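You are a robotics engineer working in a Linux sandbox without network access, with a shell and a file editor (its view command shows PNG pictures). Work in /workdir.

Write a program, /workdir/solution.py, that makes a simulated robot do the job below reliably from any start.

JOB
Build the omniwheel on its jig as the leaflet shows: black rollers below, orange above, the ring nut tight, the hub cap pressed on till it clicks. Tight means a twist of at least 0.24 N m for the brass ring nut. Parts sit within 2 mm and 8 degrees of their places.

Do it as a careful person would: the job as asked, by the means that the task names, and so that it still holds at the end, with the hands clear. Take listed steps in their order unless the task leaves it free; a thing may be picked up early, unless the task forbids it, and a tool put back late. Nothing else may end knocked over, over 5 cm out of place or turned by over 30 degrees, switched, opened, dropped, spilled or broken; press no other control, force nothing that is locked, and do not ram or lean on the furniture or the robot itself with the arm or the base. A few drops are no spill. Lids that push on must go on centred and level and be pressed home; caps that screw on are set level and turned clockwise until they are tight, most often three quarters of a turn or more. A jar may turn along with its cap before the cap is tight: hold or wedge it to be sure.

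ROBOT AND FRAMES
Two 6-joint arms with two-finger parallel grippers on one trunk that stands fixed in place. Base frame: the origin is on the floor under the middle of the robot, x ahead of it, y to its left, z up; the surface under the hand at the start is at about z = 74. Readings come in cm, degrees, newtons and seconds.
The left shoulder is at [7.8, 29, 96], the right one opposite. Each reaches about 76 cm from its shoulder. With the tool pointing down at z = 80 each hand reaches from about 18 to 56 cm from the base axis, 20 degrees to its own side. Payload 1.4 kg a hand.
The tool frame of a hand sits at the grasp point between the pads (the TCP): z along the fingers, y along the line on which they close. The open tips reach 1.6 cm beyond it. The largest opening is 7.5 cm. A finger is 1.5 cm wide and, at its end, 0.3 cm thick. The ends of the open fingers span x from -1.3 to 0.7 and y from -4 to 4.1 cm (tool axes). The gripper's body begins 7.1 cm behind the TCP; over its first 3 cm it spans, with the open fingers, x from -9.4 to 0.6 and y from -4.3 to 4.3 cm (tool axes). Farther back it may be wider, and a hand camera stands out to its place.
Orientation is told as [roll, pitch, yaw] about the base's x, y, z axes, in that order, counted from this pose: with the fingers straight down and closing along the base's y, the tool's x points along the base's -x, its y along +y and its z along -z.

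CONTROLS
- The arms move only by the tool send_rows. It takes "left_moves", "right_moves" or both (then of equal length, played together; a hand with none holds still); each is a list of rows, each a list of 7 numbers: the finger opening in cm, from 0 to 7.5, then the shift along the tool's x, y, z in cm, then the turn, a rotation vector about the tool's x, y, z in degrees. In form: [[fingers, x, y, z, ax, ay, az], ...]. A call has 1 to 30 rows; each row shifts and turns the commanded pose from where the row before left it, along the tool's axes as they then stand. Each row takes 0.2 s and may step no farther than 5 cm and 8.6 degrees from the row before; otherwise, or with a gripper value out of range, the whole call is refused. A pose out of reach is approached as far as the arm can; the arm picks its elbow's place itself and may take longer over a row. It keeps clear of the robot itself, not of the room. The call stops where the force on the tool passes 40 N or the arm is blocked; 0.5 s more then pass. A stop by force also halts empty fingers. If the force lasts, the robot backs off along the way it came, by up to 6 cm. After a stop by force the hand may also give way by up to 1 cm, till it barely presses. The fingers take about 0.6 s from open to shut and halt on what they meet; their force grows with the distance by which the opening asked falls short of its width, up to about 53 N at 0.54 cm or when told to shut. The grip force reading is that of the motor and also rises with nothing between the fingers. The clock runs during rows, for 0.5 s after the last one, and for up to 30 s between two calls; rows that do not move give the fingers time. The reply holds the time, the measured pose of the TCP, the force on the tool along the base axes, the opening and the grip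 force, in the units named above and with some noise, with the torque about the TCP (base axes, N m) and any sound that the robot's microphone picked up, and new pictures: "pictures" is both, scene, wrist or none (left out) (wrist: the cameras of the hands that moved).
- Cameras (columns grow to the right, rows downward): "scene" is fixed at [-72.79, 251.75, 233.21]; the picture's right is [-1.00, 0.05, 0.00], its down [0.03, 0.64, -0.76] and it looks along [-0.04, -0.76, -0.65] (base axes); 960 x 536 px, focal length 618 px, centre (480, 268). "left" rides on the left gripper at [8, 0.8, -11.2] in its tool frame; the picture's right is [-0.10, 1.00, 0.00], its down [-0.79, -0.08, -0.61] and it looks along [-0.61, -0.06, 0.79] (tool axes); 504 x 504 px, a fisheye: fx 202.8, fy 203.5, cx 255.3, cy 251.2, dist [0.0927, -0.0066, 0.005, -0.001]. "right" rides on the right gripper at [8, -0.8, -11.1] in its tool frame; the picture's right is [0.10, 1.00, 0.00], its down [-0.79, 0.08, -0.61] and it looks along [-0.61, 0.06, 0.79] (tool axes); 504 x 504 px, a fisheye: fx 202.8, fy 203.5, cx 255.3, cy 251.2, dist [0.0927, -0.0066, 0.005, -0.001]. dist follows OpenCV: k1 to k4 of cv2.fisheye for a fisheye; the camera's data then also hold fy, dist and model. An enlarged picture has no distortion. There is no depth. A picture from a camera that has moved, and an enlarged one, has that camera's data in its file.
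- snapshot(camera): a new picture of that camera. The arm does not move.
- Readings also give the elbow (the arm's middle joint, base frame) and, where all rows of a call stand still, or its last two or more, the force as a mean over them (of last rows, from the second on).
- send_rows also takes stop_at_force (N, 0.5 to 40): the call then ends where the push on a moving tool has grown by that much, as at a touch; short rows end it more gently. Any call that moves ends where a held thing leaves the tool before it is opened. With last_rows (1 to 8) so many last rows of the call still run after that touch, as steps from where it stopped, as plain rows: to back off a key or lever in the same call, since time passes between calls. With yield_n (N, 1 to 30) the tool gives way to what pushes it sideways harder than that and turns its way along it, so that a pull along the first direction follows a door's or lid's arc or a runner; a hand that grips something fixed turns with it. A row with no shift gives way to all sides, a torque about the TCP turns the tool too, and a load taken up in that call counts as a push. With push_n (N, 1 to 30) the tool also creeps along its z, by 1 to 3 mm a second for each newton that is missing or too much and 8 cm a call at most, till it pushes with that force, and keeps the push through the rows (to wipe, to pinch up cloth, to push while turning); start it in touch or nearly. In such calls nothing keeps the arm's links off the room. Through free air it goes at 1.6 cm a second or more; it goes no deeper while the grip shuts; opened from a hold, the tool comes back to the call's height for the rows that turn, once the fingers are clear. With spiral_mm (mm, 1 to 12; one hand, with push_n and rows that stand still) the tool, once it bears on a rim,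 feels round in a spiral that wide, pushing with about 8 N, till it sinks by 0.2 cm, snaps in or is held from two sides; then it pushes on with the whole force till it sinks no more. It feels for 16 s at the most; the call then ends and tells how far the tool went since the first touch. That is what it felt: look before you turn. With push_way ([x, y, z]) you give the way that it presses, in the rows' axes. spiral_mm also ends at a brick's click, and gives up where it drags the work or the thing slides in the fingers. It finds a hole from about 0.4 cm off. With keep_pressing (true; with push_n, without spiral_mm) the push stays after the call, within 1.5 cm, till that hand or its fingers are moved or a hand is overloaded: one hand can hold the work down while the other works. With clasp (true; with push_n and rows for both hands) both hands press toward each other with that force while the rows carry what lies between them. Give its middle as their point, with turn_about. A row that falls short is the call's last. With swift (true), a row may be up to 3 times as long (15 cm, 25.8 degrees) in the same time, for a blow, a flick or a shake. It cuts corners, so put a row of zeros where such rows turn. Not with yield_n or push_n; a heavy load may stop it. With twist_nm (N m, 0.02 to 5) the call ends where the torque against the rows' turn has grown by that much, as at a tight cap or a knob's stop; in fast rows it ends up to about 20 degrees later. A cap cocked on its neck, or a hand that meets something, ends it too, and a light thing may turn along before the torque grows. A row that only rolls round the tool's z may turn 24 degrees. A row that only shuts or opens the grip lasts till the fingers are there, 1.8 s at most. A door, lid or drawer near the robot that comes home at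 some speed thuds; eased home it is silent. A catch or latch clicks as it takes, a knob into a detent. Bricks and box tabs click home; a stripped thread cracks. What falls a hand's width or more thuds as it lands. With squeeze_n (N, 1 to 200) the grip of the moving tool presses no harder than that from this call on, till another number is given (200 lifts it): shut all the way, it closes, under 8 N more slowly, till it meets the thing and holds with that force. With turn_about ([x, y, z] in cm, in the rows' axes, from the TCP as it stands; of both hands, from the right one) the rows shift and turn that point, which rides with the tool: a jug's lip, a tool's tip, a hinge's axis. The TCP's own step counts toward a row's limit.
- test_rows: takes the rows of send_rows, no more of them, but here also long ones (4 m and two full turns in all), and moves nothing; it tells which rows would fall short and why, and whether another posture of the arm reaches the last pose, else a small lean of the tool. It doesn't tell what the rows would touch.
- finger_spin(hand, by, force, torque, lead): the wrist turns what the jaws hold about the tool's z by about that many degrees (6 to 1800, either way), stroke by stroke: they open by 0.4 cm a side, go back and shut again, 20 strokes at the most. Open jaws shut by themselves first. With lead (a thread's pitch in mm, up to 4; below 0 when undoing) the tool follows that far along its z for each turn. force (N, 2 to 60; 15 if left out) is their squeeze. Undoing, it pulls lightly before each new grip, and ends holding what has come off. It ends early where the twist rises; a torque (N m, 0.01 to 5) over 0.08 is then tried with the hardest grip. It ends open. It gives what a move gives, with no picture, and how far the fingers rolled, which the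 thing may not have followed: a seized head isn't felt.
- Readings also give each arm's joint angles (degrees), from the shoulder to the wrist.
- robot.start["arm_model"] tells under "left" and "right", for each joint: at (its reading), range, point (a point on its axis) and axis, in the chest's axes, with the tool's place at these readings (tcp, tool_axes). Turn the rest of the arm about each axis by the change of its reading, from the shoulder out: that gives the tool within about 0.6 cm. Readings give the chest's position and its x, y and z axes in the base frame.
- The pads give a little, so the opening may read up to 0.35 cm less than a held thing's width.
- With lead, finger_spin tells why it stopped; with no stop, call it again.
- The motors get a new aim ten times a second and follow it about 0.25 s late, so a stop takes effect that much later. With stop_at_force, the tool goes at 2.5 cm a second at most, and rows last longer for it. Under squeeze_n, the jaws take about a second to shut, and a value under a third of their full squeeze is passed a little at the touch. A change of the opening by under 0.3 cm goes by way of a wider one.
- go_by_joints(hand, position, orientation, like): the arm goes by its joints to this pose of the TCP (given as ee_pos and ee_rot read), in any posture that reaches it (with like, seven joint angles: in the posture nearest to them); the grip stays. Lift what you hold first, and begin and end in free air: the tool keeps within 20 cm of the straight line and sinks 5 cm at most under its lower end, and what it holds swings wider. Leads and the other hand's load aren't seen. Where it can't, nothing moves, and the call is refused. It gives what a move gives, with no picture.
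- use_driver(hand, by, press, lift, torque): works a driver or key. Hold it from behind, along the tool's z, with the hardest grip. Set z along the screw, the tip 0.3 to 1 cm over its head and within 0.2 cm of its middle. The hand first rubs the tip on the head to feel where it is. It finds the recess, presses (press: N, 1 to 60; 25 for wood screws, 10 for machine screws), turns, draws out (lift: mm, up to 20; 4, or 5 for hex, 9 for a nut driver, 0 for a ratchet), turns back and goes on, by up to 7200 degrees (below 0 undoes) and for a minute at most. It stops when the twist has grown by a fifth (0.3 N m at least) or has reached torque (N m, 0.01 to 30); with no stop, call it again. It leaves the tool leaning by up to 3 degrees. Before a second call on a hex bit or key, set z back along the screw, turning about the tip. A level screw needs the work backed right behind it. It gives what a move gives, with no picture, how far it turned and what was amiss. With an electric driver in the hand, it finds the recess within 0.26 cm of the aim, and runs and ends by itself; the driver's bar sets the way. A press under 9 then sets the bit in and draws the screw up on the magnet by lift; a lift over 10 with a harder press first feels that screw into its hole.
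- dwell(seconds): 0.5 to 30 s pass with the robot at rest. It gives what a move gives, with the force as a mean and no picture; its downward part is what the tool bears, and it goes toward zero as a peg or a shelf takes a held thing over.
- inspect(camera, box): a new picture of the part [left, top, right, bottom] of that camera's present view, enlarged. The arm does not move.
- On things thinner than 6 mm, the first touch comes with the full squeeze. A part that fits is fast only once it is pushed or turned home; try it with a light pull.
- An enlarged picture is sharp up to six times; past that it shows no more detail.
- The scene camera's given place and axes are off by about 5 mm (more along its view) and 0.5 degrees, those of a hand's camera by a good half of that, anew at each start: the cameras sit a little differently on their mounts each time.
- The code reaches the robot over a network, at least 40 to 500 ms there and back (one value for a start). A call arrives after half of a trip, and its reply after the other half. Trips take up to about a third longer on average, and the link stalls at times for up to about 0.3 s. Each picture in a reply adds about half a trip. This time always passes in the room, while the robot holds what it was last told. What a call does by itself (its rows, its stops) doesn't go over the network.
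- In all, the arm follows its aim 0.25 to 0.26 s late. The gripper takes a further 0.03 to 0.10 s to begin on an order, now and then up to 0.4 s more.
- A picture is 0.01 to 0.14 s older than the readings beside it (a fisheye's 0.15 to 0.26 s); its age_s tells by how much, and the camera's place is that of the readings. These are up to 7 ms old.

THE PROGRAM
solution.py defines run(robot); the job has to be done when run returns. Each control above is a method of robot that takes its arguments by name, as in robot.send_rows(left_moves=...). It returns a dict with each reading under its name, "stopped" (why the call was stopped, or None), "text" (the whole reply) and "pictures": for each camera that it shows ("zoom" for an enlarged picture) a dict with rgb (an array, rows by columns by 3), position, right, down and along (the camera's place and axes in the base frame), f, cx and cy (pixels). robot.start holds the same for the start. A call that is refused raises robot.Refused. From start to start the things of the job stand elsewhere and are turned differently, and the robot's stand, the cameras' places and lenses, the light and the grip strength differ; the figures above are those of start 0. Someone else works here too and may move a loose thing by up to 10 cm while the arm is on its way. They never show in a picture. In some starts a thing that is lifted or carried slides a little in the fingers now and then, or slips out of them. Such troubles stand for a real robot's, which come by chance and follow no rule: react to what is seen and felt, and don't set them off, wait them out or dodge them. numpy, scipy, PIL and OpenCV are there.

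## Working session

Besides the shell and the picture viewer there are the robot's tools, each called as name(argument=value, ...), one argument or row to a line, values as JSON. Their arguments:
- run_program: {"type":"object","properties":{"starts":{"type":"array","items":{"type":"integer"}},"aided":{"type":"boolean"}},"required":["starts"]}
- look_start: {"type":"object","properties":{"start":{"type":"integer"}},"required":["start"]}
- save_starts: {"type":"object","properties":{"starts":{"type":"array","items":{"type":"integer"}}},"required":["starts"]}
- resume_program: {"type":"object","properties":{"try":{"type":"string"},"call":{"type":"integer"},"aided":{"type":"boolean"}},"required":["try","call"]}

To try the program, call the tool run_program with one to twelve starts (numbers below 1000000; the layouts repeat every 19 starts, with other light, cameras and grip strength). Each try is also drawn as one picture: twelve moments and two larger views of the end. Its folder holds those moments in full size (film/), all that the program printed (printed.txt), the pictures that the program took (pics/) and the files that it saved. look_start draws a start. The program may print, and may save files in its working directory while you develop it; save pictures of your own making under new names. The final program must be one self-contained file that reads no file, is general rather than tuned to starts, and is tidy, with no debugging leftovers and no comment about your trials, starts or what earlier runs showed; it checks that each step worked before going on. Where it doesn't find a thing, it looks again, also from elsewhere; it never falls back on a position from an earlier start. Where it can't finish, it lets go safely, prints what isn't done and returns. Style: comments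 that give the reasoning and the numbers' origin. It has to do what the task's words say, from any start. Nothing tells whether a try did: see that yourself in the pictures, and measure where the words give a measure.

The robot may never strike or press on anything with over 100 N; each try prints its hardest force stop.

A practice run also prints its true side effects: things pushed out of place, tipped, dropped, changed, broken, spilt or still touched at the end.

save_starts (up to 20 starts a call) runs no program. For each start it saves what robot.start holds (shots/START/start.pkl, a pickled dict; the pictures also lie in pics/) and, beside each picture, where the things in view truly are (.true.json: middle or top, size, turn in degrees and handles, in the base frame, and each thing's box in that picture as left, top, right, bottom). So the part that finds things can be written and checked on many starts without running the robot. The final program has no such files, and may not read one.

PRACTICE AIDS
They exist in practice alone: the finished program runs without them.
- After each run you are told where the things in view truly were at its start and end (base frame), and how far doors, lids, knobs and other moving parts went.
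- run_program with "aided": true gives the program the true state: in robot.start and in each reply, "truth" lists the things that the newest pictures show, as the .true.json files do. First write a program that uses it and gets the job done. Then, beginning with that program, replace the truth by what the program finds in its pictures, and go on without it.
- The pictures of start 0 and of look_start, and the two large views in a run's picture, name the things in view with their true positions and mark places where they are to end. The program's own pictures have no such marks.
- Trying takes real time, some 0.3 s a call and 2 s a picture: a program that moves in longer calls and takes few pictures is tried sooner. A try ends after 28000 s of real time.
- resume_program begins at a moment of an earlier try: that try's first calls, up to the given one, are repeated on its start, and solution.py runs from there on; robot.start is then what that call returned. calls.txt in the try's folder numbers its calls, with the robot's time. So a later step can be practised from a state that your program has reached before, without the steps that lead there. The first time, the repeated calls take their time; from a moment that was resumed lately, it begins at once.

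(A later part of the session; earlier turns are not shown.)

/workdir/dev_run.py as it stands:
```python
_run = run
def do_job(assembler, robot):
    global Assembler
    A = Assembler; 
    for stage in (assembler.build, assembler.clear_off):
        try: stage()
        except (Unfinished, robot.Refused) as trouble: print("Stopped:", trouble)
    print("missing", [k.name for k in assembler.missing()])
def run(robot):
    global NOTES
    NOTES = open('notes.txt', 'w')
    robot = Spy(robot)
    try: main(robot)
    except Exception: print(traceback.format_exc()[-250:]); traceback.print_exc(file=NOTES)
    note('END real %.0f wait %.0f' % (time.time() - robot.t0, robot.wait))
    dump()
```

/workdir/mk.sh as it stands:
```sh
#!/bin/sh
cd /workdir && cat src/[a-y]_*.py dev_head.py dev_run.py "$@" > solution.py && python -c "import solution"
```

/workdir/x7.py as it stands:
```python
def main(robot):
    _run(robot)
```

```bash
cd /workdir && cut -c1-170 runs/053_start209/notes.txt | grep -v "work True\|held True" | head -90
```

```text
[134 198]  refine grey disc left True sup 0.65 moved [-0.08 -0.03  0.04  0.06 -0.14  0.08] at [81.23 35.4  74.16]
[134 198] PLAN grey disc [81.23 35.4  74.16] NONE 0.0s
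[134 198] PLAN grey disc [81.23 35.4  74.16] NONE 0.0s
[134 198] PLAN grey disc [81.23 35.4  74.16] NONE 0.0s
[134 198] REACH grey disc [81.22 35.4  74.81] axis -3.35 ('left', np.float64(65.99999999999999), np.float64(-2.0))
[136 204]  refine grey disc left True sup 0.61 moved [-0.21  0.35 -0.05 -0.22  0.16  0.14] at [81.02 35.75 74.11]
[137 206]     glide [-0.09  0.04 -1.01] err [-0.07  0.   -0.14] rot 0.36 F [ 3.3 -0.8 -2. ] Tz 0.01
[138 207]     glide [ 0.07 -0.    0.14] err [-0.12 -0.03 -0.35] rot 0.34 F [-9.  -0.3  3.1] Tz 0.0
[139 208]     glide [0.12 0.03 0.35] err [ 0.1  -0.    0.18] rot 0.11 F [-2.4 -0.1  0.8] Tz 0.03
[140 209]     glide [-0.1   0.   -0.18] err [ 0.08 -0.01  0.16] rot 0.11 F [0.5 0.6 0.2] Tz -0.01
[141 211]     glide [-0.08  0.01 -0.16] err [0.12 0.04 0.14] rot 0.17 F [-10.7   0.3   4.8] Tz -0.02
[142 213]     push 2 F [ 9.8  0.3 -1.6] T [-0.04  0.02 -0.03] yaw 4.08 lag [ 1.23 -0.08  2.92  0.53 -4.74 -0.04] z 76.28 gap 0.01
[142 213]     glide [-0.12 -0.04 -0.54] err [0.06 0.01 0.02] rot 0.18 F [ 9.8  0.3 -1.6] Tz -0.03
[143 217]     push 2 F [ 0.9 -0.8  1.6] T [-0.03  0.03 -0.05] yaw 3.84 lag [ 1.11  0.11  2.31  0.51 -4.14 -0.13] z 75.89 gap 0.01
[143 217]     glide [-4.05 -0.29 -0.02] err [-0.07  0.06 -0.38] rot 0.36 F [ 0.9 -0.8  1.6] Tz -0.05
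[144 219]     glide [0.  0.  1.5] err [-0.1   0.05 -0.23] rot 0.24 F [ 2.1  0.9 -1. ] Tz 0.0
[146 223]  refine grey disc left True sup 0.67 moved [-0.8  -0.16  0.09  0.03  0.14 -1.13] at [78.22 35.45 74.2 ]
[146 223] PLAN grey disc [78.22 35.45 74.2 ] NONE 0.0s
[146 223] PLAN grey disc [78.22 35.45 74.2 ] NONE 0.0s
[146 223] PLAN grey disc [78.22 35.45 74.2 ] NONE 0.0s
[146 223] REACH grey disc [78.22 35.45 74.85] axis -4.55 ('left', np.float64(68.99999999999999), 1.5)
[148 227]  refine grey disc left True sup 0.65 moved [-0.02  0.1   0.13  0.15 -0.33 -0.26] at [78.2  35.55 74.33]
[149 229]     glide [-0.04 -0.26 -0.73] err [0.08 0.09 0.05] rot 0.09 F [-1.4  1.   0.3] Tz 0.01
[150 232]     push 2 F [ 7.7  1.6 -2. ] T [0.   0.02 0.02] yaw 4.43 lag [ 1.01  0.11  2.77  0.43 -4.51  0.04] z 76.22 gap 0.01
[150 232]     glide [-0.08 -0.09 -0.45] err [-0.09  0.08 -0.23] rot 0.14 F [ 7.7  1.6 -2. ] Tz 0.02
[151 235]     push 2 F [-0.7  0.2  4.1] T [-0.02  0.05 -0.05] yaw 4.44 lag [ 1.1   0.06  2.2   0.33 -4.01 -0.11] z 75.88 gap 0.01
[151 235]     glide [-3.9  -0.38  0.23] err [-0.03  0.04 -0.57] rot 0.56 F [-0.7  0.2  4.1] Tz -0.05
[152 238]     glide [0.  0.  1.5] err [ 0.    0.04 -0.  ] rot 0.24 F [ 6.1  0.2 -2.9] Tz -0.01
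[154 241]  refine grey disc left True sup 0.67 moved [-1.22 -0.17 -0.17 -0.07  0.22 -0.87] at [74.98 35.23 74.16]
[154 241] PLAN grey disc [74.98 35.23 74.16] NONE 0.0s
[154 241] PLAN grey disc [74.98 35.23 74.16] left w 2.57 open 4.07 drop 0.0 p48/r-0 p48/r0 seat 3 [ -9.13 -34.45   0.  ] 0.0s
[156 244]  refine grey disc left True sup 0.69 moved [-0.07  0.08 -0.08  0.09  0.09  0.02] at [74.91 35.31 74.08]
[157 245]     glide [-0.21 -0.1  -1.46] err [-0.02  0.15 -0.37] rot 0.35 F [-1.1 -0.4 -0.8] Tz -0.01
[158 247]     glide [ 0.02 -0.15  0.37] err [-0.09  0.14 -0.29] rot 0.18 F [ 6.1  0.3 -1.2] Tz 0.02
[159 248]     glide [ 0.09 -0.14  0.29] err [-0.06  0.14 -0.11] rot 0.2 F [-0.6  0.5  0. ] Tz -0.01
[160 250]     glide [ 0.06 -0.14 -1.59] err [-0.04  0.06 -0.07] rot 0.15 F [ 0.4  0.2 -0.6] Tz -0.02
[161 253]    fingers 0 -> 2.48 15.6
[164 267]     glide [-0.11  0.26 -1.83] err [ 0.02 -0.01  0.15] rot 0.26 F [ 1.  -2.2 -0.6] Tz -0.03
[165 268]    fingers 3.97 -> 4.01 0.2
[166 270]     glide [-0.62  0.74  0.87] err [ 0.03  0.13 -0.09] rot 0.12 F [ 1.3 -0.8 -0.1] Tz 0.01
[170 279]  refine grey disc right True sup 0.63 moved [ 0.32 -0.15  0.06 -0.   -0.29  0.13] at [ 38.82 -24.65  74.06]
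[170 279] PLAN grey disc [ 38.82 -24.65  74.06] right w 5.71 open 7.21 drop 0.0 p35/r-0 p35/r0 seat 0 [0.   0.   3.15] 0.1s
[172 281]  refine grey disc right True sup 0.64 moved [-0.07 -0.12 -0.09 -0.02  0.1  -0.06] at [ 38.75 -24.78  73.98]
[173 283]     glide [-0.04 -0.23 -1.16] err [-0.23 -0.11 -0.05] rot 0.34 F [ 0.6 -0.6 -0.4] Tz 0.03
[174 285]     glide [0.23 0.11 0.05] err [-0.09 -0.03  0.02] rot 0.16 F [-0.4 -0.7 -0.4] Tz -0.01
[175 287]     glide [ 0.09  0.03 -1.72] err [ 0.03 -0.07 -0.06] rot 0.34 F [-2.   0.  -0.5] Tz -0.02
[176 290]    fingers 0 -> 5.66 15.9
[178 296]   LINE at [0.07 0.13 8.98] [ 0.1   0.2  -0.65] drop 0.0
[179 299]     glide [ 0.01 -0.15 -0.96] err [-0.2   0.05 -0.39] rot 0.27 F [-5.7 -5.4 -1.7] Tz 0.02
[180 300]     glide [ 0.2  -0.05  0.39] err [-0.04  0.08 -0.22] rot 0.19 F [1.6 1.8 0.1] Tz 0.01
[181 301]     glide [ 0.04 -0.08  0.22] err [-0.07  0.05 -0.3 ] rot 0.14 F [ 0.4 -1.1  0. ] Tz 0.02
[182 303]     glide [ 0.07 -0.05  0.3 ] err [-0.01  0.1  -0.19] rot 0.27 F [ 1.9  1.8 -0.7] Tz 0.02
[183 304]     glide [ 0.01 -0.1   0.19] err [-0.04  0.08 -0.11] rot 0.13 F [ 0.8 -0.1 -0.9] Tz 0.01
[184 307]     glide [ 0.04 -0.08 -2.61] err [-0.1  -0.01 -0.1 ] rot 0.09 F [0.2 0.4 0.2] Tz 0.01
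[185 307]   LINE at [-0.25  0.01  4.92] [ 0.25 -0.08 -0.33] drop 0.0
[186 310]     glide [0.22 0.13 0.38] err [-0.02  0.05  0.25] rot 0.31 F [-2.8 -2.5 -1. ] Tz -0.02
[187 312]     glide [ 0.02 -0.05 -0.25] err [-0.01  0.02 -0.18] rot 0.15 F [ 0.6  2.2 -1. ] Tz 0.0
[188 313]     glide [ 0.01 -0.02  0.18] err [-0.03  0.05  0.03] rot 0.17 F [-0.1 -1.3 -0.9] Tz 0.0
[189 315]     glide [ 0.03 -0.05 -1.13] err [0.05 0.07 0.06] rot 0.3 F [-0.3 -1.3 -2.3] Tz 0.05
[190 317]     glide [-0.05 -0.07 -1.36] err [ 0.03 -0.   -0.01] rot 0.33 F [-1.2 -0.5 -0.9] Tz 0.0
[191 320]     glide [-0.03  0.   -1.29] err [0.1  0.02 0.03] rot 0.36 F [ 0.8 -0.3 -0.7] Tz 0.05
[192 322]     glide [-0.1  -0.02 -1.63] err [ 0.12  0.01 -0.03] rot 0.33 F [ 3.3  2.6 -1.5] Tz 0.0
[192 322]   lowered True -0.03 wiggles 0
[193 322]   LINE at [-0.07  0.03  0.16] [-0.04  0.14  1.35] drop 0.0
[193 322]   HEIGHT 0.16
[194 326]    fingers 7.11 -> 7.12 0.1
[195 328]     glide [-0.35 -0.66  1.06] err [-0.18 -0.05 -0.22] rot 0.3 F [-4.2 -3.6 -0.2] Tz -0.02
[199 332]   sits grey disc 0 0.58 0.6 [-0.01  0.01 -0.04  0.05 -0.74 -0.26]
[199 332] INSTALLED grey disc
[201 336]  refine black roller right True sup 0.57 moved [ 0.2  -0.28  0.01  1.05  1.3   0.9 ] at [37.7  -1.28 75.01]
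[201 336] PLAN black roller [37.7  -1.28 75.01] left w 2.0 open 3.5 drop 0.22 p40/r-0 p30/r42 seat 3 [-3.37 -2.15  4.17] 0.5s
[205 346]  refine black roller left True sup 0.71 moved [-0.26  0.25  0.05 -0.39 -1.02 -0.59] at [37.44 -1.03 75.06]
[206 348]     glide [-0.41  0.21 -0.93] err [ 0.04  0.21 -0.21] rot 0.46 F [ 2.2 -1.1 -0.5] Tz 0.02
[207 350]     glide [-0.04 -0.21  0.21] err [-0.04  0.04 -0.03] rot 0.17 F [-0.2  0.   1. ] Tz -0.03
[208 353]     glide [ 0.04 -0.04 -1.67] err [-0.04 -0.   -0.05] rot 0.17 F [ 2.8 -2.  -0.8] Tz 0.04
[209 355]    fingers 0 -> 1.84 16.4
[211 359]   LINE at [0.54 0.04 2.62] [ 0.24 -0.44 -0.43] drop 0.26
[212 362]     glide [-0.33  0.42 -1.06] err [-0.09  0.16 -0.33] rot 0.6 F [ 1.5 -0.9 -3.3] Tz -0.02
[213 363]     glide [ 0.09 -0.16  0.33] err [0.12 0.03 0.15] rot 0.41 F [ 0.9 -0.4  1.2] Tz -0.02
[214 364]     glide [-0.12 -0.03 -0.15] err [-0.05 -0.02 -0.04] rot 0.24 F [ 1.6 -1.7 -2.9] Tz 0.06
[215 364]   LINE at [-0.04 -0.11  1.52] [-0.24 -0.11 -0.  ] drop 0.26
[216 367]     glide [0.11 0.02 0.03] err [-0.03 -0.   -0.05] rot 0.16 F [ 1.4 -0.8 -0.3] Tz 0.01
[217 369]     glide [ 0.03  0.   -1.24] err [ 0.1  -0.02  0.1 ] rot 0.43 F [-0.4  1.  -0.1] Tz -0.05
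[217 369]   lowered True 0.36 wiggles 0
[218 369]   LINE at [-0.03  0.01  0.31] [-0.12 -0.52 -0.12] drop 0.26
[218 369]   HEIGHT 0.31
[219 372]    fingers 2.6 -> 2.67 0.0
[220 374]     glide [-1.01  0.39  0.72] err [ 0.01 -0.03  0.02] rot 0.09 F [ 1.1 -0.3  1. ] Tz 0.0
[224 379]   sits black roller 3 0.48 0.41 [-0.05  0.1   0.21  0.11 -2.25  1.91]
[224 379] INSTALLED black roller
```

```bash
cd /workdir && ./mk.sh x7.py && cp -r src old/src_054 && wc -l src/*.py
```

```text
   108 src/a_geometry.py
   194 src/b_shapes.py
    44 src/c_parts.py
    33 src/c_zhand.py
   126 src/c_zkinds.py
   206 src/d_vision.py
   108 src/e_colours.py
   334 src/f_arm.py
   389 src/g_cell.py
   167 src/h_plan.py
   146 src/i_job.py
   373 src/j_build.py
  2228 total
```

run_program(
  starts=[204,205,206,207,208,211,213,216,221,222,228,247],
)

```text
start 204: the program ran to its end; ended at 1293 s after 692 calls; force stops 0; side effects: none; picture: runs/054_start204/film.png
truly, at the start (base frame, cm): wheel hub middle [62.7, -23.7, 78.2], turned -18.0 degrees; grey lower disc middle [65.0, 39.6, 74.6], turned 107.0 degrees; white middle disc middle [65.3, 14.1, 75.1], turned -76.0 degrees; blue top disc middle [63.1, -1.8, 75.3], turned -28.0 degrees; black barrel roller middle [47.6, 39.7, 75.0], turned -43.0 degrees; black barrel roller middle [45.1, 31.9, 75.4], turned -73.0 degrees; black barrel roller middle [39.0, 10.8, 75.0], turned 172.0 degrees; black barrel roller middle [55.2, 18.9, 75.0], turned -138.0 degrees; black barrel roller middle [39.3, 19.8, 75.0], turned -55.0 degrees; black barrel roller middle [33.2, 18.0, 75.0], turned -140.0 degrees; orange barrel roller middle [53.2, 2.6, 75.0], turned -14.0 degrees; orange barrel roller middle [34.1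, -18.6, 75.0], turned 49.0 degrees; orange barrel roller middle [57.3, -12.1, 75.0], turned -85.0 degrees; orange barrel roller middle [32.9, 11.2, 75.0], turned -115.0 degrees; orange barrel roller middle [33.2, -10.5, 75.0], turned -17.0 degrees; orange barrel roller middle [53.0, -22.4, 75.0], turned 160.0 degrees
truly, at the end (base frame, cm): grey lower disc middle [48.0, 10.0, 77.7], turned 87.0 degrees; white middle disc middle [48.0, 10.0, 79.5], turned -93.0 degrees; blue top disc middle [48.0, 10.0, 81.8], turned -33.0 degrees; black barrel roller middle [51.3, 7.8, 78.2], turned -123.0 degrees; black barrel roller middle [47.9, 6.0, 78.2], turned 177.0 degrees; black barrel roller middle [48.2, 13.9, 78.2], turned 177.0 degrees; black barrel roller middle [51.5, 11.8, 78.2], turned -63.0 degrees; black barrel roller middle [44.5, 8.2, 78.2], turned -63.0 degrees; black barrel roller middle [44.6, 12.1, 78.2], turned -123.0 degrees; orange barrel roller middle [52.0, 9.8, 80.4], turned -93.0 degrees; orange barrel roller middle [49.8, 6.4, 80.4], turned 26.0 degrees; orange barrel roller middle [50.1, 13.3, 80.4], turned -33.0 degrees; orange barrel roller middle [44.0, 10.2, 80.4], turned -93.0 degrees; orange barrel roller middle [45.8, 6.7, 80.4], turned -33.0 degrees; orange barrel roller middle [46.1, 13.5, 80.4], turned -153.0 degrees; brass ring nut middle [48.0, 10.0, 83.5], turned -96.0 degrees
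The omniwheel is built: all parts sit, the ring nut is tight and the hub cap is on.

start 205: the program ran to its end; ended at 1468 s after 797 calls; force stops 0; side effects: none; picture: runs/054_start205/film.png
truly, at the start (base frame, cm): wheel hub middle [33.6, 23.0, 78.2], turned -96.0 degrees; grey lower disc middle [65.9, 34.4, 74.6], turned 71.0 degrees; white middle disc middle [65.9, 18.9, 75.1], turned -161.0 degrees; blue top disc middle [59.4, -12.5, 75.3], turned 47.0 degrees; black barrel roller middle [30.0, 29.1, 75.0], turned 142.0 degrees; black barrel roller middle [54.9, 12.8, 75.0], turned -31.0 degrees; black barrel roller middle [38.8, 32.2, 75.0], turned 99.0 degrees; black barrel roller middle [36.5, 3.8, 75.0], turned -17.0 degrees; black barrel roller middle [31.4, 4.2, 75.0], turned 10.0 degrees; orange barrel roller middle [52.2, -32.6, 75.0], turned 103.0 degrees; orange barrel roller middle [59.7, -23.9, 75.0], turned 115.0 degrees; orange barrel roller middle [57.2, 7.3, 75.0], turned 121.0 degrees; orange barrel roller middle [54.1, -23.0, 75.0], turned 20.0 degrees; orange barrel roller middle [26.7, -3.4, 75.9], turned -91.0 degrees; orange barrel roller middle [38.7, 9.4, 75.0], turned 66.0 degrees; brass ring nut middle [26.5, -2.1, 74.4], turned 178.0 degrees
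truly, at the end (base frame, cm): grey lower disc middle [48.0, 5.0, 77.7], turned 27.0 degrees; white middle disc middle [48.0, 5.0, 79.5], turned 147.0 degrees; blue top disc middle [48.0, 5.0, 81.8], turned 87.0 degrees; black barrel roller middle [44.7, 7.2, 78.2], turned 57.0 degrees; black barrel roller middle [51.6, 6.8, 78.2], turned -63.0 degrees; black barrel roller middle [51.3, 2.8, 78.2], turned -123.0 degrees; black barrel roller middle [44.5, 3.2, 78.2], turned 117.0 degrees; black barrel roller middle [47.8, 1.0, 78.2], turned -2.0 degrees; black barrel roller middle [48.2, 9.0, 78.2], turned -3.0 degrees; orange barrel roller middle [49.8, 1.4, 80.4], turned -153.0 degrees; orange barrel roller middle [46.2, 8.6, 80.4], turned -153.0 degrees; orange barrel roller middle [52.0, 4.7, 80.4], turned 87.0 degrees; orange barrel roller middle [50.2, 8.3, 80.4], turned 147.0 degrees; orange barrel roller middle [45.8, 1.7, 80.4], turned 147.0 degrees; orange barrel roller middle [44.0, 5.2, 80.4], turned 87.0 degrees; brass ring nut middle [48.0, 5.0, 83.5], turned 122.0 degrees
The omniwheel is built: all parts sit, the ring nut is tight and the hub cap is on.

start 206: the program ran to its end; ended at 1433 s after 802 calls; force stops 0; side effects: none; picture: runs/054_start206/film.png
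truly, at the start (base frame, cm): wheel hub middle [47.1, -7.4, 78.2], turned 74.0 degrees; grey lower disc middle [62.4, 27.6, 74.6], turned 155.0 degrees; white middle disc middle [65.2, 12.9, 75.1], turned -23.0 degrees; blue top disc middle [65.3, -10.2, 75.3], turned 84.0 degrees; black barrel roller middle [55.2, 9.5, 75.0], turned -40.0 degrees; black barrel roller middle [32.6, 2.8, 75.0], turned 25.0 degrees; black barrel roller middle [42.8, 9.8, 75.0], turned -62.0 degrees; black barrel roller middle [36.9, 15.5, 75.0], turned -48.0 degrees; black barrel roller middle [30.9, 23.4, 75.0], turned -125.0 degrees; black barrel roller middle [38.9, 27.3, 75.0], turned -18.0 degrees; orange barrel roller middle [30.1, -9.8, 75.0], turned 108.0 degrees; orange barrel roller middle [65.6, 1.7, 75.0], turned 96.0 degrees; orange barrel roller middle [51.1, -30.9, 75.0], turned -156.0 degrees; orange barrel roller middle [57.3, -12.2, 75.0], turned 94.0 degrees; orange barrel roller middle [43.6, -0.4, 75.8], turned -28.0 degrees; orange barrel roller middle [56.1, -6.6, 75.0], turned 48.0 degrees
truly, at the end (base frame, cm): wheel hub middle [48.0, 0.0, 80.6], turned 88.0 degrees; grey lower disc middle [48.0, 0.0, 77.7], turned 88.0 degrees; white middle disc middle [48.0, 0.0, 79.5], turned -32.0 degrees; blue top disc middle [48.0, 0.0, 81.8], turned 88.0 degrees; black barrel roller middle [51.3, -2.1, 78.2], turned 58.0 degrees; black barrel roller middle [47.8, -4.0, 78.2], turned -2.0 degrees; black barrel roller middle [44.5, -1.8, 78.2], turned -62.0 degrees; black barrel roller middle [44.6, 2.1, 78.2], turned 58.0 degrees; orange barrel roller middle [45.9, -3.4, 80.4], turned 148.0 degrees; orange barrel roller middle [50.1, 3.4, 80.4], turned 148.0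 degrees; orange barrel roller middle [49.8, -3.5, 80.4], turned -152.0 degrees; orange barrel roller middle [46.1, 3.5, 80.4], turned 28.0 degrees; orange barrel roller middle [44.0, 0.2, 80.3], turned -92.0 degrees; orange barrel roller middle [52.0, -0.1, 80.4], turned 88.0 degrees; brass ring nut middle [48.0, 0.0, 83.5], turned -131.0 degrees; red hub cap middle [48.0, 0.0, 84.9], turned 155.0 degrees
The omniwheel is built: all parts sit, the ring nut is tight and the hub cap is on.

start 207: the program ran to its end; ended at 1463 s after 746 calls; force stops 0; side effects: none; picture: runs/054_start207/film.png
truly, at the start (base frame, cm): wheel hub middle [47.6, 7.6, 78.2], turned 174.0 degrees; grey lower disc middle [71.9, 34.3, 74.6], turned 10.0 degrees; white middle disc middle [63.0, 11.0, 75.1], turned -86.0 degrees; blue top disc middle [62.6, -1.9, 75.3], turned -172.0 degrees; black barrel roller middle [30.0, 11.0, 75.0], turned -109.0 degrees; black barrel roller middle [62.6, 21.5, 75.0], turned 130.0 degrees; black barrel roller middle [61.9, 29.0, 75.0], turned 165.0 degrees; black barrel roller middle [37.6, -5.6, 75.0], turned 138.0 degrees; black barrel roller middle [36.3, 5.6, 75.0], turned 162.0 degrees; black barrel roller middle [45.8, -9.6, 75.0], turned 69.0 degrees; orange barrel roller middle [34.4, 0.0, 75.0], turned -43.0 degrees; orange barrel roller middle [53.2, -8.5, 75.0], turned 80.0 degrees; orange barrel roller middle [29.2, -1.7, 75.0], turned -5.0 degrees; orange barrel roller middle [51.2, -30.7, 75.0], turned -130.0 degrees; orange barrel roller middle [43.4, -2.1, 75.8], turned -97.0 degrees; orange barrel roller middle [39.3, -32.5, 75.0], turned -87.0 degrees
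truly, at the end (base frame, cm): wheel hub middle [48.0, 0.0, 80.6], turned 148.0 degrees; grey lower disc middle [48.0, 0.0, 77.7], turned -91.0 degrees; white middle disc middle [48.0, 0.0, 79.5], turned -92.0 degrees; blue top disc middle [48.0, 0.0, 81.8], turned -152.0 degrees; black barrel roller middle [47.9, -4.0, 78.2], turned 179.0 degrees; black barrel roller middle [51.4, -2.1, 78.2], turned 59.0 degrees; black barrel roller middle [51.5, 1.9, 78.2], turned 119.0 degrees; black barrel roller middle [44.6, 2.1, 78.2], turned 59.0 degrees; black barrel roller middle [44.5, -1.9, 78.2], turned 119.0 degrees; orange barrel roller middle [50.2, 3.3, 80.4], turned -32.0 degrees; orange barrel roller middle [49.8, -3.6, 80.4], turned 27.0 degrees; orange barrel roller middle [46.2, 3.6, 80.4], turned 28.0 degrees; orange barrel roller middle [52.0, -0.2, 80.4], turned -92.0 degrees; orange barrel roller middle [44.0, 0.2, 80.4], turned -93.0 degrees; orange barrel roller middle [45.8, -3.3, 80.4], turned -32.0 degrees; brass ring nut middle [48.0, 0.0, 83.5], turned -13.0 degrees
The omniwheel is built: all parts sit, the ring nut is tight and the hub cap is on.

start 208: the program ran to its end; ended at 1377 s after 717 calls; force stops 0; side effects: none; picture: runs/054_start208/film.png
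truly, at the start (base frame, cm): wheel hub middle [59.3, -19.1, 78.2], turned 114.0 degrees; grey lower disc middle [72.6, 29.8, 74.6], turned -130.0 degrees; white middle disc middle [67.2, 13.3, 75.1], turned -70.0 degrees; blue top disc middle [64.6, -8.0, 75.3], turned 85.0 degrees; black barrel roller middle [48.3, 24.0, 75.4], turned 82.0 degrees; black barrel roller middle [37.9, -1.4, 75.0], turned -159.0 degrees; black barrel roller middle [53.0, 7.7, 75.0], turned 47.0 degrees; black barrel roller middle [29.9, 3.9, 75.0], turned -45.0 degrees; black barrel roller middle [56.6, 2.4, 75.0], turned -142.0 degrees; black barrel roller middle [38.8, 13.0, 75.0], turned -78.0 degrees; orange barrel roller middle [46.8, -9.7, 75.0], turned 155.0 degrees; orange barrel roller middle [35.3, -9.4, 75.0], turned 82.0 degrees; orange barrel roller middle [70.3, -16.8, 75.0], turned -49.0 degrees; orange barrel roller middle [39.8, 4.9, 75.0], turned -69.0 degrees; orange barrel roller middle [39.6, -31.8, 75.0], turned -48.0 degrees; brass ring nut middle [57.2, -30.6, 74.4], turned -114.0 degrees
truly, at the end (base frame, cm): wheel hub middle [48.0, 0.0, 80.6], turned 148.0 degrees; grey lower disc middle [48.0, 0.0, 77.7], turned 147.0 degrees; white middle disc middle [48.0, 0.0, 79.5], turned -94.0 degrees; blue top disc middle [48.0, 0.0, 81.8], turned 86.0 degrees; black barrel roller middle [51.3, -2.2, 78.2], turned 57.0 degrees; black barrel roller middle [47.8, -4.0, 78.2], turned 176.0 degrees; black barrel roller middle [51.6, 1.8, 78.2], turned -63.0 degrees; black barrel roller middle [44.6, 2.2, 78.2], turned -123.0 degrees; black barrel roller middle [44.4, -1.8, 78.2], turned -63.0 degrees; orange barrel roller middle [52.0, -0.4, 80.4], turned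 -94.0 degrees; orange barrel roller middle [46.3, 3.6, 80.4], turned -154.0 degrees; orange barrel roller middle [45.8, -3.3, 80.4], turned -34.0 degrees; orange barrel roller middle [50.2, 3.3, 80.4], turned -34.0 degrees; orange barrel roller middle [44.0, 0.2, 80.4], turned -94.0 degrees; orange barrel roller middle [49.8, -3.6, 80.4], turned 26.0 degrees; brass ring nut middle [48.0, 0.0, 83.5], turned -107.0 degrees
The omniwheel is built: all parts sit, the ring nut is tight and the hub cap is on.

start 211: the program ran to its end; ended at 1514 s after 797 calls; force stops 0; side effects: none; picture: runs/054_start211/film.png
truly, at the start (base frame, cm): wheel hub middle [57.5, 32.5, 78.2], turned 17.0 degrees; grey lower disc middle [72.9, 36.1, 74.6], turned -141.0 degrees; white middle disc middle [61.1, 18.4, 75.1], turned 6.0 degrees; blue top disc middle [35.6, 0.4, 75.3], turned 39.0 degrees; black barrel roller middle [32.0, 11.0, 75.0], turned -56.0 degrees; black barrel roller middle [52.1, 7.3, 75.8], turned -111.0 degrees; black barrel roller middle [36.2, 27.6, 75.0], turned -134.0 degrees; black barrel roller middle [59.2, 4.8, 75.0], turned 26.0 degrees; black barrel roller middle [67.2, -1.3, 75.0], turned 144.0 degrees; black barrel roller middle [30.6, 21.4, 75.0], turned 136.0 degrees; orange barrel roller middle [56.6, -20.1, 75.0], turned 110.0 degrees; orange barrel roller middle [57.0, -3.3, 75.0], turned -61.0 degrees; orange barrel roller middle [39.4, -22.5, 75.0], turned 125.0 degrees; orange barrel roller middle [50.9, -12.7, 75.8], turned -8.0 degrees; orange barrel roller middle [47.2, 9.1, 75.8], turned 134.0 degrees; orange barrel roller middle [25.3, -7.8, 75.0], turned -128.0 degrees
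truly, at the end (base frame, cm): wheel hub middle [48.0, 5.0, 80.6], turned 28.0 degrees; grey lower disc middle [48.0, 5.0, 77.7], turned -153.0 degrees; white middle disc middle [48.0, 5.0, 79.5], turned -34.0 degrees; blue top disc middle [48.0, 5.0, 81.8], turned 26.0 degrees; black barrel roller middle [47.8, 1.0, 78.2], turned 177.0 degrees; black barrel roller middle [44.4, 3.2, 78.2], turned 117.0 degrees; black barrel roller middle [51.5, 6.8, 78.2], turned -63.0 degrees; black barrel roller middle [51.3, 2.8, 78.2], turned -123.0 degrees; black barrel roller middle [44.7, 7.2, 78.2], turned 57.0 degrees; orange barrel roller middle [46.2, 8.6, 80.4], turned -153.0 degrees; orange barrel roller middle [52.0, 4.7, 80.4], turned -93.0 degrees; orange barrel roller middle [50.2, 8.3, 80.4], turned 146.0 degrees; orange barrel roller middle [49.7, 1.4, 80.4], turned 26.0 degrees; orange barrel roller middle [44.0, 5.2, 80.4], turned 86.0 degrees; orange barrel roller middle [45.7, 1.7, 80.4], turned 146.0 degrees; brass ring nut middle [48.0, 5.0, 83.5], turned 156.0 degrees
The omniwheel is built: all parts sit, the ring nut is tight and the hub cap is on.

start 213: the program ran to its end; ended at 1691 s after 827 calls; force stops 0; side effects: none; picture: runs/054_start213/film.png
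truly, at the start (base frame, cm): wheel hub middle [63.7, -18.9, 78.2], turned -167.0 degrees; grey lower disc middle [69.9, 31.8, 74.6], turned -137.0 degrees; white middle disc middle [62.9, 14.6, 75.1], turned -83.0 degrees; blue top disc middle [64.3, -4.7, 75.3], turned -98.0 degrees; black barrel roller middle [37.0, 24.1, 75.0], turned 28.0 degrees; black barrel roller middle [56.1, 4.2, 75.0], turned -118.0 degrees; black barrel roller middle [36.8, 7.9, 75.0], turned -77.0 degrees; black barrel roller middle [45.1, 20.0, 75.4], turned -83.0 degrees; black barrel roller middle [39.1, 14.3, 75.0], turned -56.0 degrees; black barrel roller middle [39.3, -1.9, 75.0], turned 83.0 degrees; orange barrel roller middle [33.0, -4.4, 75.0], turned -1.0 degrees; orange barrel roller middle [57.6, -26.7, 75.0], turned 15.0 degrees; orange barrel roller middle [32.0, -22.8, 75.0], turned 126.0 degrees; orange barrel roller middle [44.7, -3.3, 75.8], turned 61.0 degrees; orange barrel roller middle [53.2, -32.0, 75.0], turned -17.0 degrees; orange barrel roller middle [39.9, -8.8, 75.0], turned -31.0 degrees
truly, at the end (base frame, cm): wheel hub middle [48.0, 0.0, 80.6], turned -92.0 degrees; grey lower disc middle [48.0, 0.0, 77.7], turned 150.0 degrees; white middle disc middle [48.0, 0.0, 79.5], turned -90.0 degrees; blue top disc middle [48.0, 0.0, 81.8], turned -90.0 degrees; black barrel roller middle [48.0, 4.0, 78.2], turned 0.0 degrees; black barrel roller middle [44.6, 2.0, 78.2], turned -120.0 degrees; black barrel roller middle [51.5, 2.0, 78.2], turned 120.0 degrees; black barrel roller middle [48.1, -4.0, 78.2], turned -180.0 degrees; black barrel roller middle [44.6, -2.1, 78.2], turned 120.0 degrees; orange barrel roller middle [46.0, -3.4, 80.4],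 turned -30.0 degrees; orange barrel roller middle [50.0, 3.5, 80.4], turned 150.0 degrees; orange barrel roller middle [50.0, -3.5, 80.4], turned -150.0 degrees; orange barrel roller middle [44.0, 0.0, 80.4], turned -90.0 degrees; orange barrel roller middle [52.0, -0.1, 80.4], turned -90.0 degrees; orange barrel roller middle [46.0, 3.4, 80.4], turned 30.0 degrees; brass ring nut middle [48.0, 0.0, 83.5], turned 160.0 degrees
The omniwheel is built: all parts sit, the ring nut is tight and the hub cap is on.

start 216: the program ran to its end; ended at 1427 s after 761 calls; force stops 0; side effects: none; picture: runs/054_start216/film.png
truly, at the start (base frame, cm): wheel hub middle [38.5, 22.1, 78.2], turned 79.0 degrees; grey lower disc middle [74.8, 28.8, 74.6], turned 168.0 degrees; white middle disc middle [61.5, 16.5, 75.1], turned -90.0 degrees; blue top disc middle [65.9, -9.1, 75.3], turned 103.0 degrees; black barrel roller middle [55.9, 25.8, 75.0], turned 136.0 degrees; black barrel roller middle [63.0, 1.3, 75.0], turned -29.0 degrees; black barrel roller middle [36.7, 29.5, 75.0], turned 41.0 degrees; black barrel roller middle [61.5, 27.3, 75.0], turned 161.0 degrees; black barrel roller middle [63.8, 5.9, 75.0], turned 16.0 degrees; black barrel roller middle [41.1, -4.4, 75.0], turned 1.0 degrees; orange barrel roller middle [51.4, -34.7, 75.0], turned 163.0 degrees; orange barrel roller middle [33.7, -8.2, 75.0], turned 161.0 degrees; orange barrel roller middle [53.1, 12.0, 75.0], turned -26.0 degrees; orange barrel roller middle [43.7, 13.0, 75.0], turned -174.0 degrees; orange barrel roller middle [36.8, 9.8, 75.0], turned 136.0 degrees; orange barrel roller middle [56.9, -20.7, 75.0], turned 44.0 degrees
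truly, at the end (base frame, cm): wheel hub middle [48.0, 5.0, 80.6], turned 88.0 degrees; grey lower disc middle [48.0, 5.0, 77.7], turned 86.0 degrees; white middle disc middle [48.0, 5.0, 79.5], turned -94.0 degrees; blue top disc middle [48.0, 5.0, 81.8], turned 147.0 degrees; black barrel roller middle [44.4, 3.2, 78.2], turned 116.0 degrees; black barrel roller middle [51.6, 6.7, 78.2], turned -64.0 degrees; black barrel roller middle [44.7, 7.2, 78.2], turned 56.0 degrees; black barrel roller middle [51.3, 2.7, 78.2], turned 56.0 degrees; black barrel roller middle [47.8, 1.0, 78.2], turned -4.0 degrees; orange barrel roller middle [49.8, 1.4, 80.4], turned -154.0 degrees; orange barrel roller middle [45.8, 1.7, 80.4], turned 146.0 degrees; orange barrel roller middle [52.0, 4.7, 80.4], turned -94.0 degrees; orange barrel roller middle [46.2, 8.6, 80.4], turned -153.0 degrees; orange barrel roller middle [44.0, 5.3, 80.4], turned 86.0 degrees; orange barrel roller middle [50.2, 8.3, 80.4], turned 147.0 degrees; brass ring nut middle [48.0, 5.0, 83.5], turned -165.0 degrees
The omniwheel is built: all parts sit, the ring nut is tight and the hub cap is on.

start 221: the program ran to its end; ended at 1684 s after 821 calls; force stops 0; side effects: none; picture: runs/054_start221/film.png
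truly, at the start (base frame, cm): wheel hub middle [37.5, 15.1, 78.2], turned -14.0 degrees; grey lower disc middle [71.2, 33.6, 74.6], turned 165.0 degrees; white middle disc middle [67.4, 16.8, 75.1], turned -87.0 degrees; blue top disc middle [71.3, -4.0, 75.3], turned 151.0 degrees; black barrel roller middle [45.9, 7.8, 75.0], turned 157.0 degrees; black barrel roller middle [69.1, 7.4, 75.0], turned -35.0 degrees; black barrel roller middle [43.4, 14.8, 75.0], turned -89.0 degrees; black barrel roller middle [40.5, 23.1, 75.0], turned 40.0 degrees; orange barrel roller middle [45.5, -0.7, 75.0], turned -54.0 degrees; orange barrel roller middle [65.6, -20.6, 75.0], turned -80.0 degrees; orange barrel roller middle [44.1, -15.3, 75.0], turned -68.0 degrees; orange barrel roller middle [47.9, -32.0, 75.0], turned 12.0 degrees; orange barrel roller middle [56.7, -30.6, 75.0], turned 54.0 degrees; orange barrel roller middle [38.5, -18.8, 75.0], turned -99.0 degrees; brass ring nut middle [35.6, -9.8, 74.4], turned -122.0 degrees; red hub cap middle [38.8, -3.8, 74.6], turned 104.0 degrees
truly, at the end (base frame, cm): grey lower disc middle [53.0, 5.0, 77.7], turned 146.0 degrees; white middle disc middle [53.0, 5.0, 79.5], turned -94.0 degrees; blue top disc middle [53.0, 5.0, 81.8], turned -154.0 degrees; black barrel roller middle [49.4, 3.3, 78.2], turned 115.0 degrees; black barrel roller middle [49.8, 7.3, 78.2], turned 55.0 degrees; black barrel roller middle [56.3, 2.7, 78.2], turned 56.0 degrees; black barrel roller middle [56.6, 6.7, 78.2], turned 116.0 degrees; black barrel roller middle [52.6, 1.0, 78.2], turned -4.0 degrees; orange barrel roller middle [49.0, 5.4, 80.4], turned -94.0 degrees; orange barrel roller middle [57.0, 4.7, 80.4], turned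 -95.0 degrees; orange barrel roller middle [51.3, 8.6, 80.3], turned 25.0 degrees; orange barrel roller middle [54.7, 1.4, 80.4], turned 26.0 degrees; orange barrel roller middle [55.3, 8.3, 80.4], turned 145.0 degrees; orange barrel roller middle [50.7, 1.7, 80.4], turned 146.0 degrees; brass ring nut middle [53.0, 5.0, 83.5], turned -141.0 degrees; red hub cap middle [53.0, 5.0, 84.9], turned 119.0 degrees
The omniwheel is built: all parts sit, the ring nut is tight and the hub cap is on.

start 222: the program ran to its end; ended at 1448 s after 727 calls; force stops 0; side effects: none; picture: runs/054_start222/film.png
truly, at the start (base frame, cm): wheel hub middle [36.9, 13.4, 78.2], turned -46.0 degrees; grey lower disc middle [61.7, 38.0, 74.6], turned -160.0 degrees; white middle disc middle [59.5, 16.0, 75.1], turned 5.0 degrees; blue top disc middle [60.4, -3.3, 75.3], turned -81.0 degrees; black barrel roller middle [30.1, 15.2, 75.0], turned 131.0 degrees; black barrel roller middle [40.0, 22.3, 75.0], turned 101.0 degrees; black barrel roller middle [44.4, 19.6, 75.0], turned -86.0 degrees; black barrel roller middle [38.6, 27.7, 75.0], turned 27.0 degrees; black barrel roller middle [39.1, -2.0, 75.0], turned 83.0 degrees; black barrel roller middle [80.7, 30.2, 75.0], turned 126.0 degrees; orange barrel roller middle [69.3, 7.3, 75.0], turned -131.0 degrees; orange barrel roller middle [41.4, 5.9, 75.0], turned -80.0 degrees; orange barrel roller middle [70.7, -0.7, 75.0], turned 117.0 degrees; orange barrel roller middle [47.9, -14.2, 76.0], turned -45.0 degrees; orange barrel roller middle [39.3, -19.8, 75.0], turned -78.0 degrees; orange barrel roller middle [38.2, -7.6, 75.0], turned -67.0 degrees
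truly, at the end (base frame, cm): grey lower disc middle [48.0, 10.0, 77.7], turned -153.0 degrees; white middle disc middle [48.0, 10.0, 79.5], turned -33.0 degrees; blue top disc middle [48.0, 10.0, 81.8], turned -33.0 degrees; black barrel roller middle [44.6, 12.1, 78.2], turned -123.0 degrees; black barrel roller middle [48.2, 13.9, 78.2], turned 177.0 degrees; black barrel roller middle [47.8, 6.0, 78.2], turned -3.0 degrees; black barrel roller middle [44.4, 8.2, 78.2], turned -63.0 degrees; black barrel roller middle [51.3, 7.8, 78.2], turned 57.0 degrees; orange barrel roller middle [52.0, 9.7, 80.4], turned -93.0 degrees; orange barrel roller middle [44.0, 10.2, 80.4], turned -93.0 degrees; orange barrel roller middle [49.7, 6.4, 80.4], turned -153.0 degrees; orange barrel roller middle [50.1, 13.3, 80.4], turned -33.0 degrees; orange barrel roller middle [45.8, 6.7, 80.4], turned 147.0 degrees; orange barrel roller middle [46.1, 13.5, 80.4], turned 27.0 degrees; brass ring nut middle [48.0, 10.0, 83.5], turned -38.0 degrees; red hub cap middle [48.0, 10.0, 84.9], turned -77.0 degrees
The omniwheel is built: all parts sit, the ring nut is tight and the hub cap is on.

start 228: the program ran to its end; ended at 1478 s after 758 calls; force stops 0; side effects: none; picture: runs/054_start228/film.png
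truly, at the start (base frame, cm): wheel hub middle [60.4, 8.2, 78.2], turned -154.0 degrees; grey lower disc middle [74.6, 32.0, 74.6], turned -1.0 degrees; white middle disc middle [60.3, 24.7, 75.1], turned 103.0 degrees; blue top disc middle [60.0, -1.3, 75.3], turned -87.0 degrees; black barrel roller middle [35.8, 6.2, 75.0], turned 169.0 degrees; black barrel roller middle [59.1, 36.0, 75.0], turned -117.0 degrees; black barrel roller middle [52.9, 11.5, 75.8], turned -1.0 degrees; black barrel roller middle [58.8, 15.4, 75.0], turned 119.0 degrees; black barrel roller middle [57.5, 41.9, 75.0], turned -35.0 degrees; orange barrel roller middle [70.1, -1.9, 75.0], turned -172.0 degrees; orange barrel roller middle [51.3, -28.9, 75.0], turned 74.0 degrees; orange barrel roller middle [57.0, -17.2, 75.0], turned -19.0 degrees; orange barrel roller middle [33.8, -14.8, 75.0], turned -138.0 degrees; orange barrel roller middle [59.0, -27.6, 75.0], turned 57.0 degrees; orange barrel roller middle [38.8, 10.9, 75.0], turned -120.0 degrees; brass ring nut middle [50.1, -19.3, 74.4], turned -64.0 degrees
truly, at the end (base frame, cm): wheel hub middle [48.0, 10.0, 80.6], turned -152.0 degrees; grey lower disc middle [48.0, 10.0, 77.7], turned -34.0 degrees; white middle disc middle [48.0, 10.0, 79.5], turned 87.0 degrees; blue top disc middle [48.0, 10.0, 81.8], turned -92.0 degrees; black barrel roller middle [48.2, 14.0, 78.2], turned 176.0 degrees; black barrel roller middle [51.3, 7.7, 78.2], turned -124.0 degrees; black barrel roller middle [44.4, 8.2, 78.2], turned -64.0 degrees; black barrel roller middle [51.6, 11.8, 78.2], turned 116.0 degrees; black barrel roller middle [44.7, 12.1, 78.2], turned 56.0 degrees; black barrel roller middle [47.8, 6.0, 78.2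], turned -3.0 degrees; orange barrel roller middle [50.1, 13.3, 80.4], turned 147.0 degrees; orange barrel roller middle [49.8, 6.4, 80.4], turned 27.0 degrees; orange barrel roller middle [46.2, 13.5, 80.4], turned 27.0 degrees; orange barrel roller middle [45.8, 6.6, 80.4], turned 147.0 degrees; orange barrel roller middle [52.0, 9.8, 80.4], turned 87.0 degrees; orange barrel roller middle [44.0, 10.2, 80.4], turned -93.0 degrees
The omniwheel is built: all parts sit, the ring nut is tight and the hub cap is on.

start 247: the program ran to its end; ended at 1590 s after 861 calls; force stops 5, the hardest at 45 N; side effects: none; picture: runs/054_start247/film.png
truly, at the start (base frame, cm): wheel hub middle [60.4, 8.2, 78.2], turned -154.0 degrees; grey lower disc middle [74.6, 32.0, 74.6], turned -1.0 degrees; white middle disc middle [60.3, 24.7, 75.1], turned 103.0 degrees; blue top disc middle [60.0, -1.3, 75.3], turned -87.0 degrees; black barrel roller middle [35.8, 6.2, 75.0], turned 169.0 degrees; black barrel roller middle [59.1, 36.0, 75.0], turned -117.0 degrees; black barrel roller middle [52.9, 11.5, 75.8], turned -1.0 degrees; black barrel roller middle [58.8, 15.4, 75.0], turned 119.0 degrees; black barrel roller middle [46.3, -0.6, 75.0], turned -13.0 degrees; black barrel roller middle [57.5, 41.9, 75.0], turned -35.0 degrees; orange barrel roller middle [70.1, -1.9, 75.0], turned -172.0 degrees; orange barrel roller middle [51.3, -28.9, 75.0], turned 74.0 degrees; orange barrel roller middle [57.0, -17.2, 75.0], turned -19.0 degrees; orange barrel roller middle [33.8, -14.8, 75.0], turned -138.0 degrees; orange barrel roller middle [59.0, -27.6, 75.0], turned 57.0 degrees; orange barrel roller middle [38.8, 10.9, 75.0], turned -120.0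 degrees
truly, at the end (base frame, cm): wheel hub middle [48.0, 10.0, 80.6], turned -152.0 degrees; grey lower disc middle [48.0, 10.0, 77.7], turned -32.0 degrees; white middle disc middle [48.0, 10.0, 79.5], turned 88.0 degrees; blue top disc middle [48.0, 10.0, 81.8], turned -92.0 degrees; black barrel roller middle [48.2, 14.0, 78.2], turned 178.0 degrees; black barrel roller middle [44.5, 8.1, 78.2], turned -62.0 degrees; black barrel roller middle [44.7, 12.1, 78.2], turned 58.0 degrees; black barrel roller middle [47.9, 6.0, 78.2], turned -2.0 degrees; orange barrel roller middle [46.2, 13.5, 80.4], turned -152.0 degrees; orange barrel roller middle [45.9, 6.6, 80.4], turned -32.0 degrees; orange barrel roller middle [49.8, 6.4, 80.4], turned 28.0 degrees; orange barrel roller middle [44.0, 10.1, 80.4], turned -92.0 degrees; orange barrel roller middle [50.2, 13.4, 80.4], turned 148.0 degrees; orange barrel roller middle [52.0, 9.8, 80.4], turned 88.0 degrees; brass ring nut middle [48.0, 10.0, 83.5], turned -68.0 degrees; red hub cap middle [48.0, 10.0, 84.9], turned 137.0 degrees
The omniwheel is built: all parts sit, the ring nut is tight and the hub cap is on.
```

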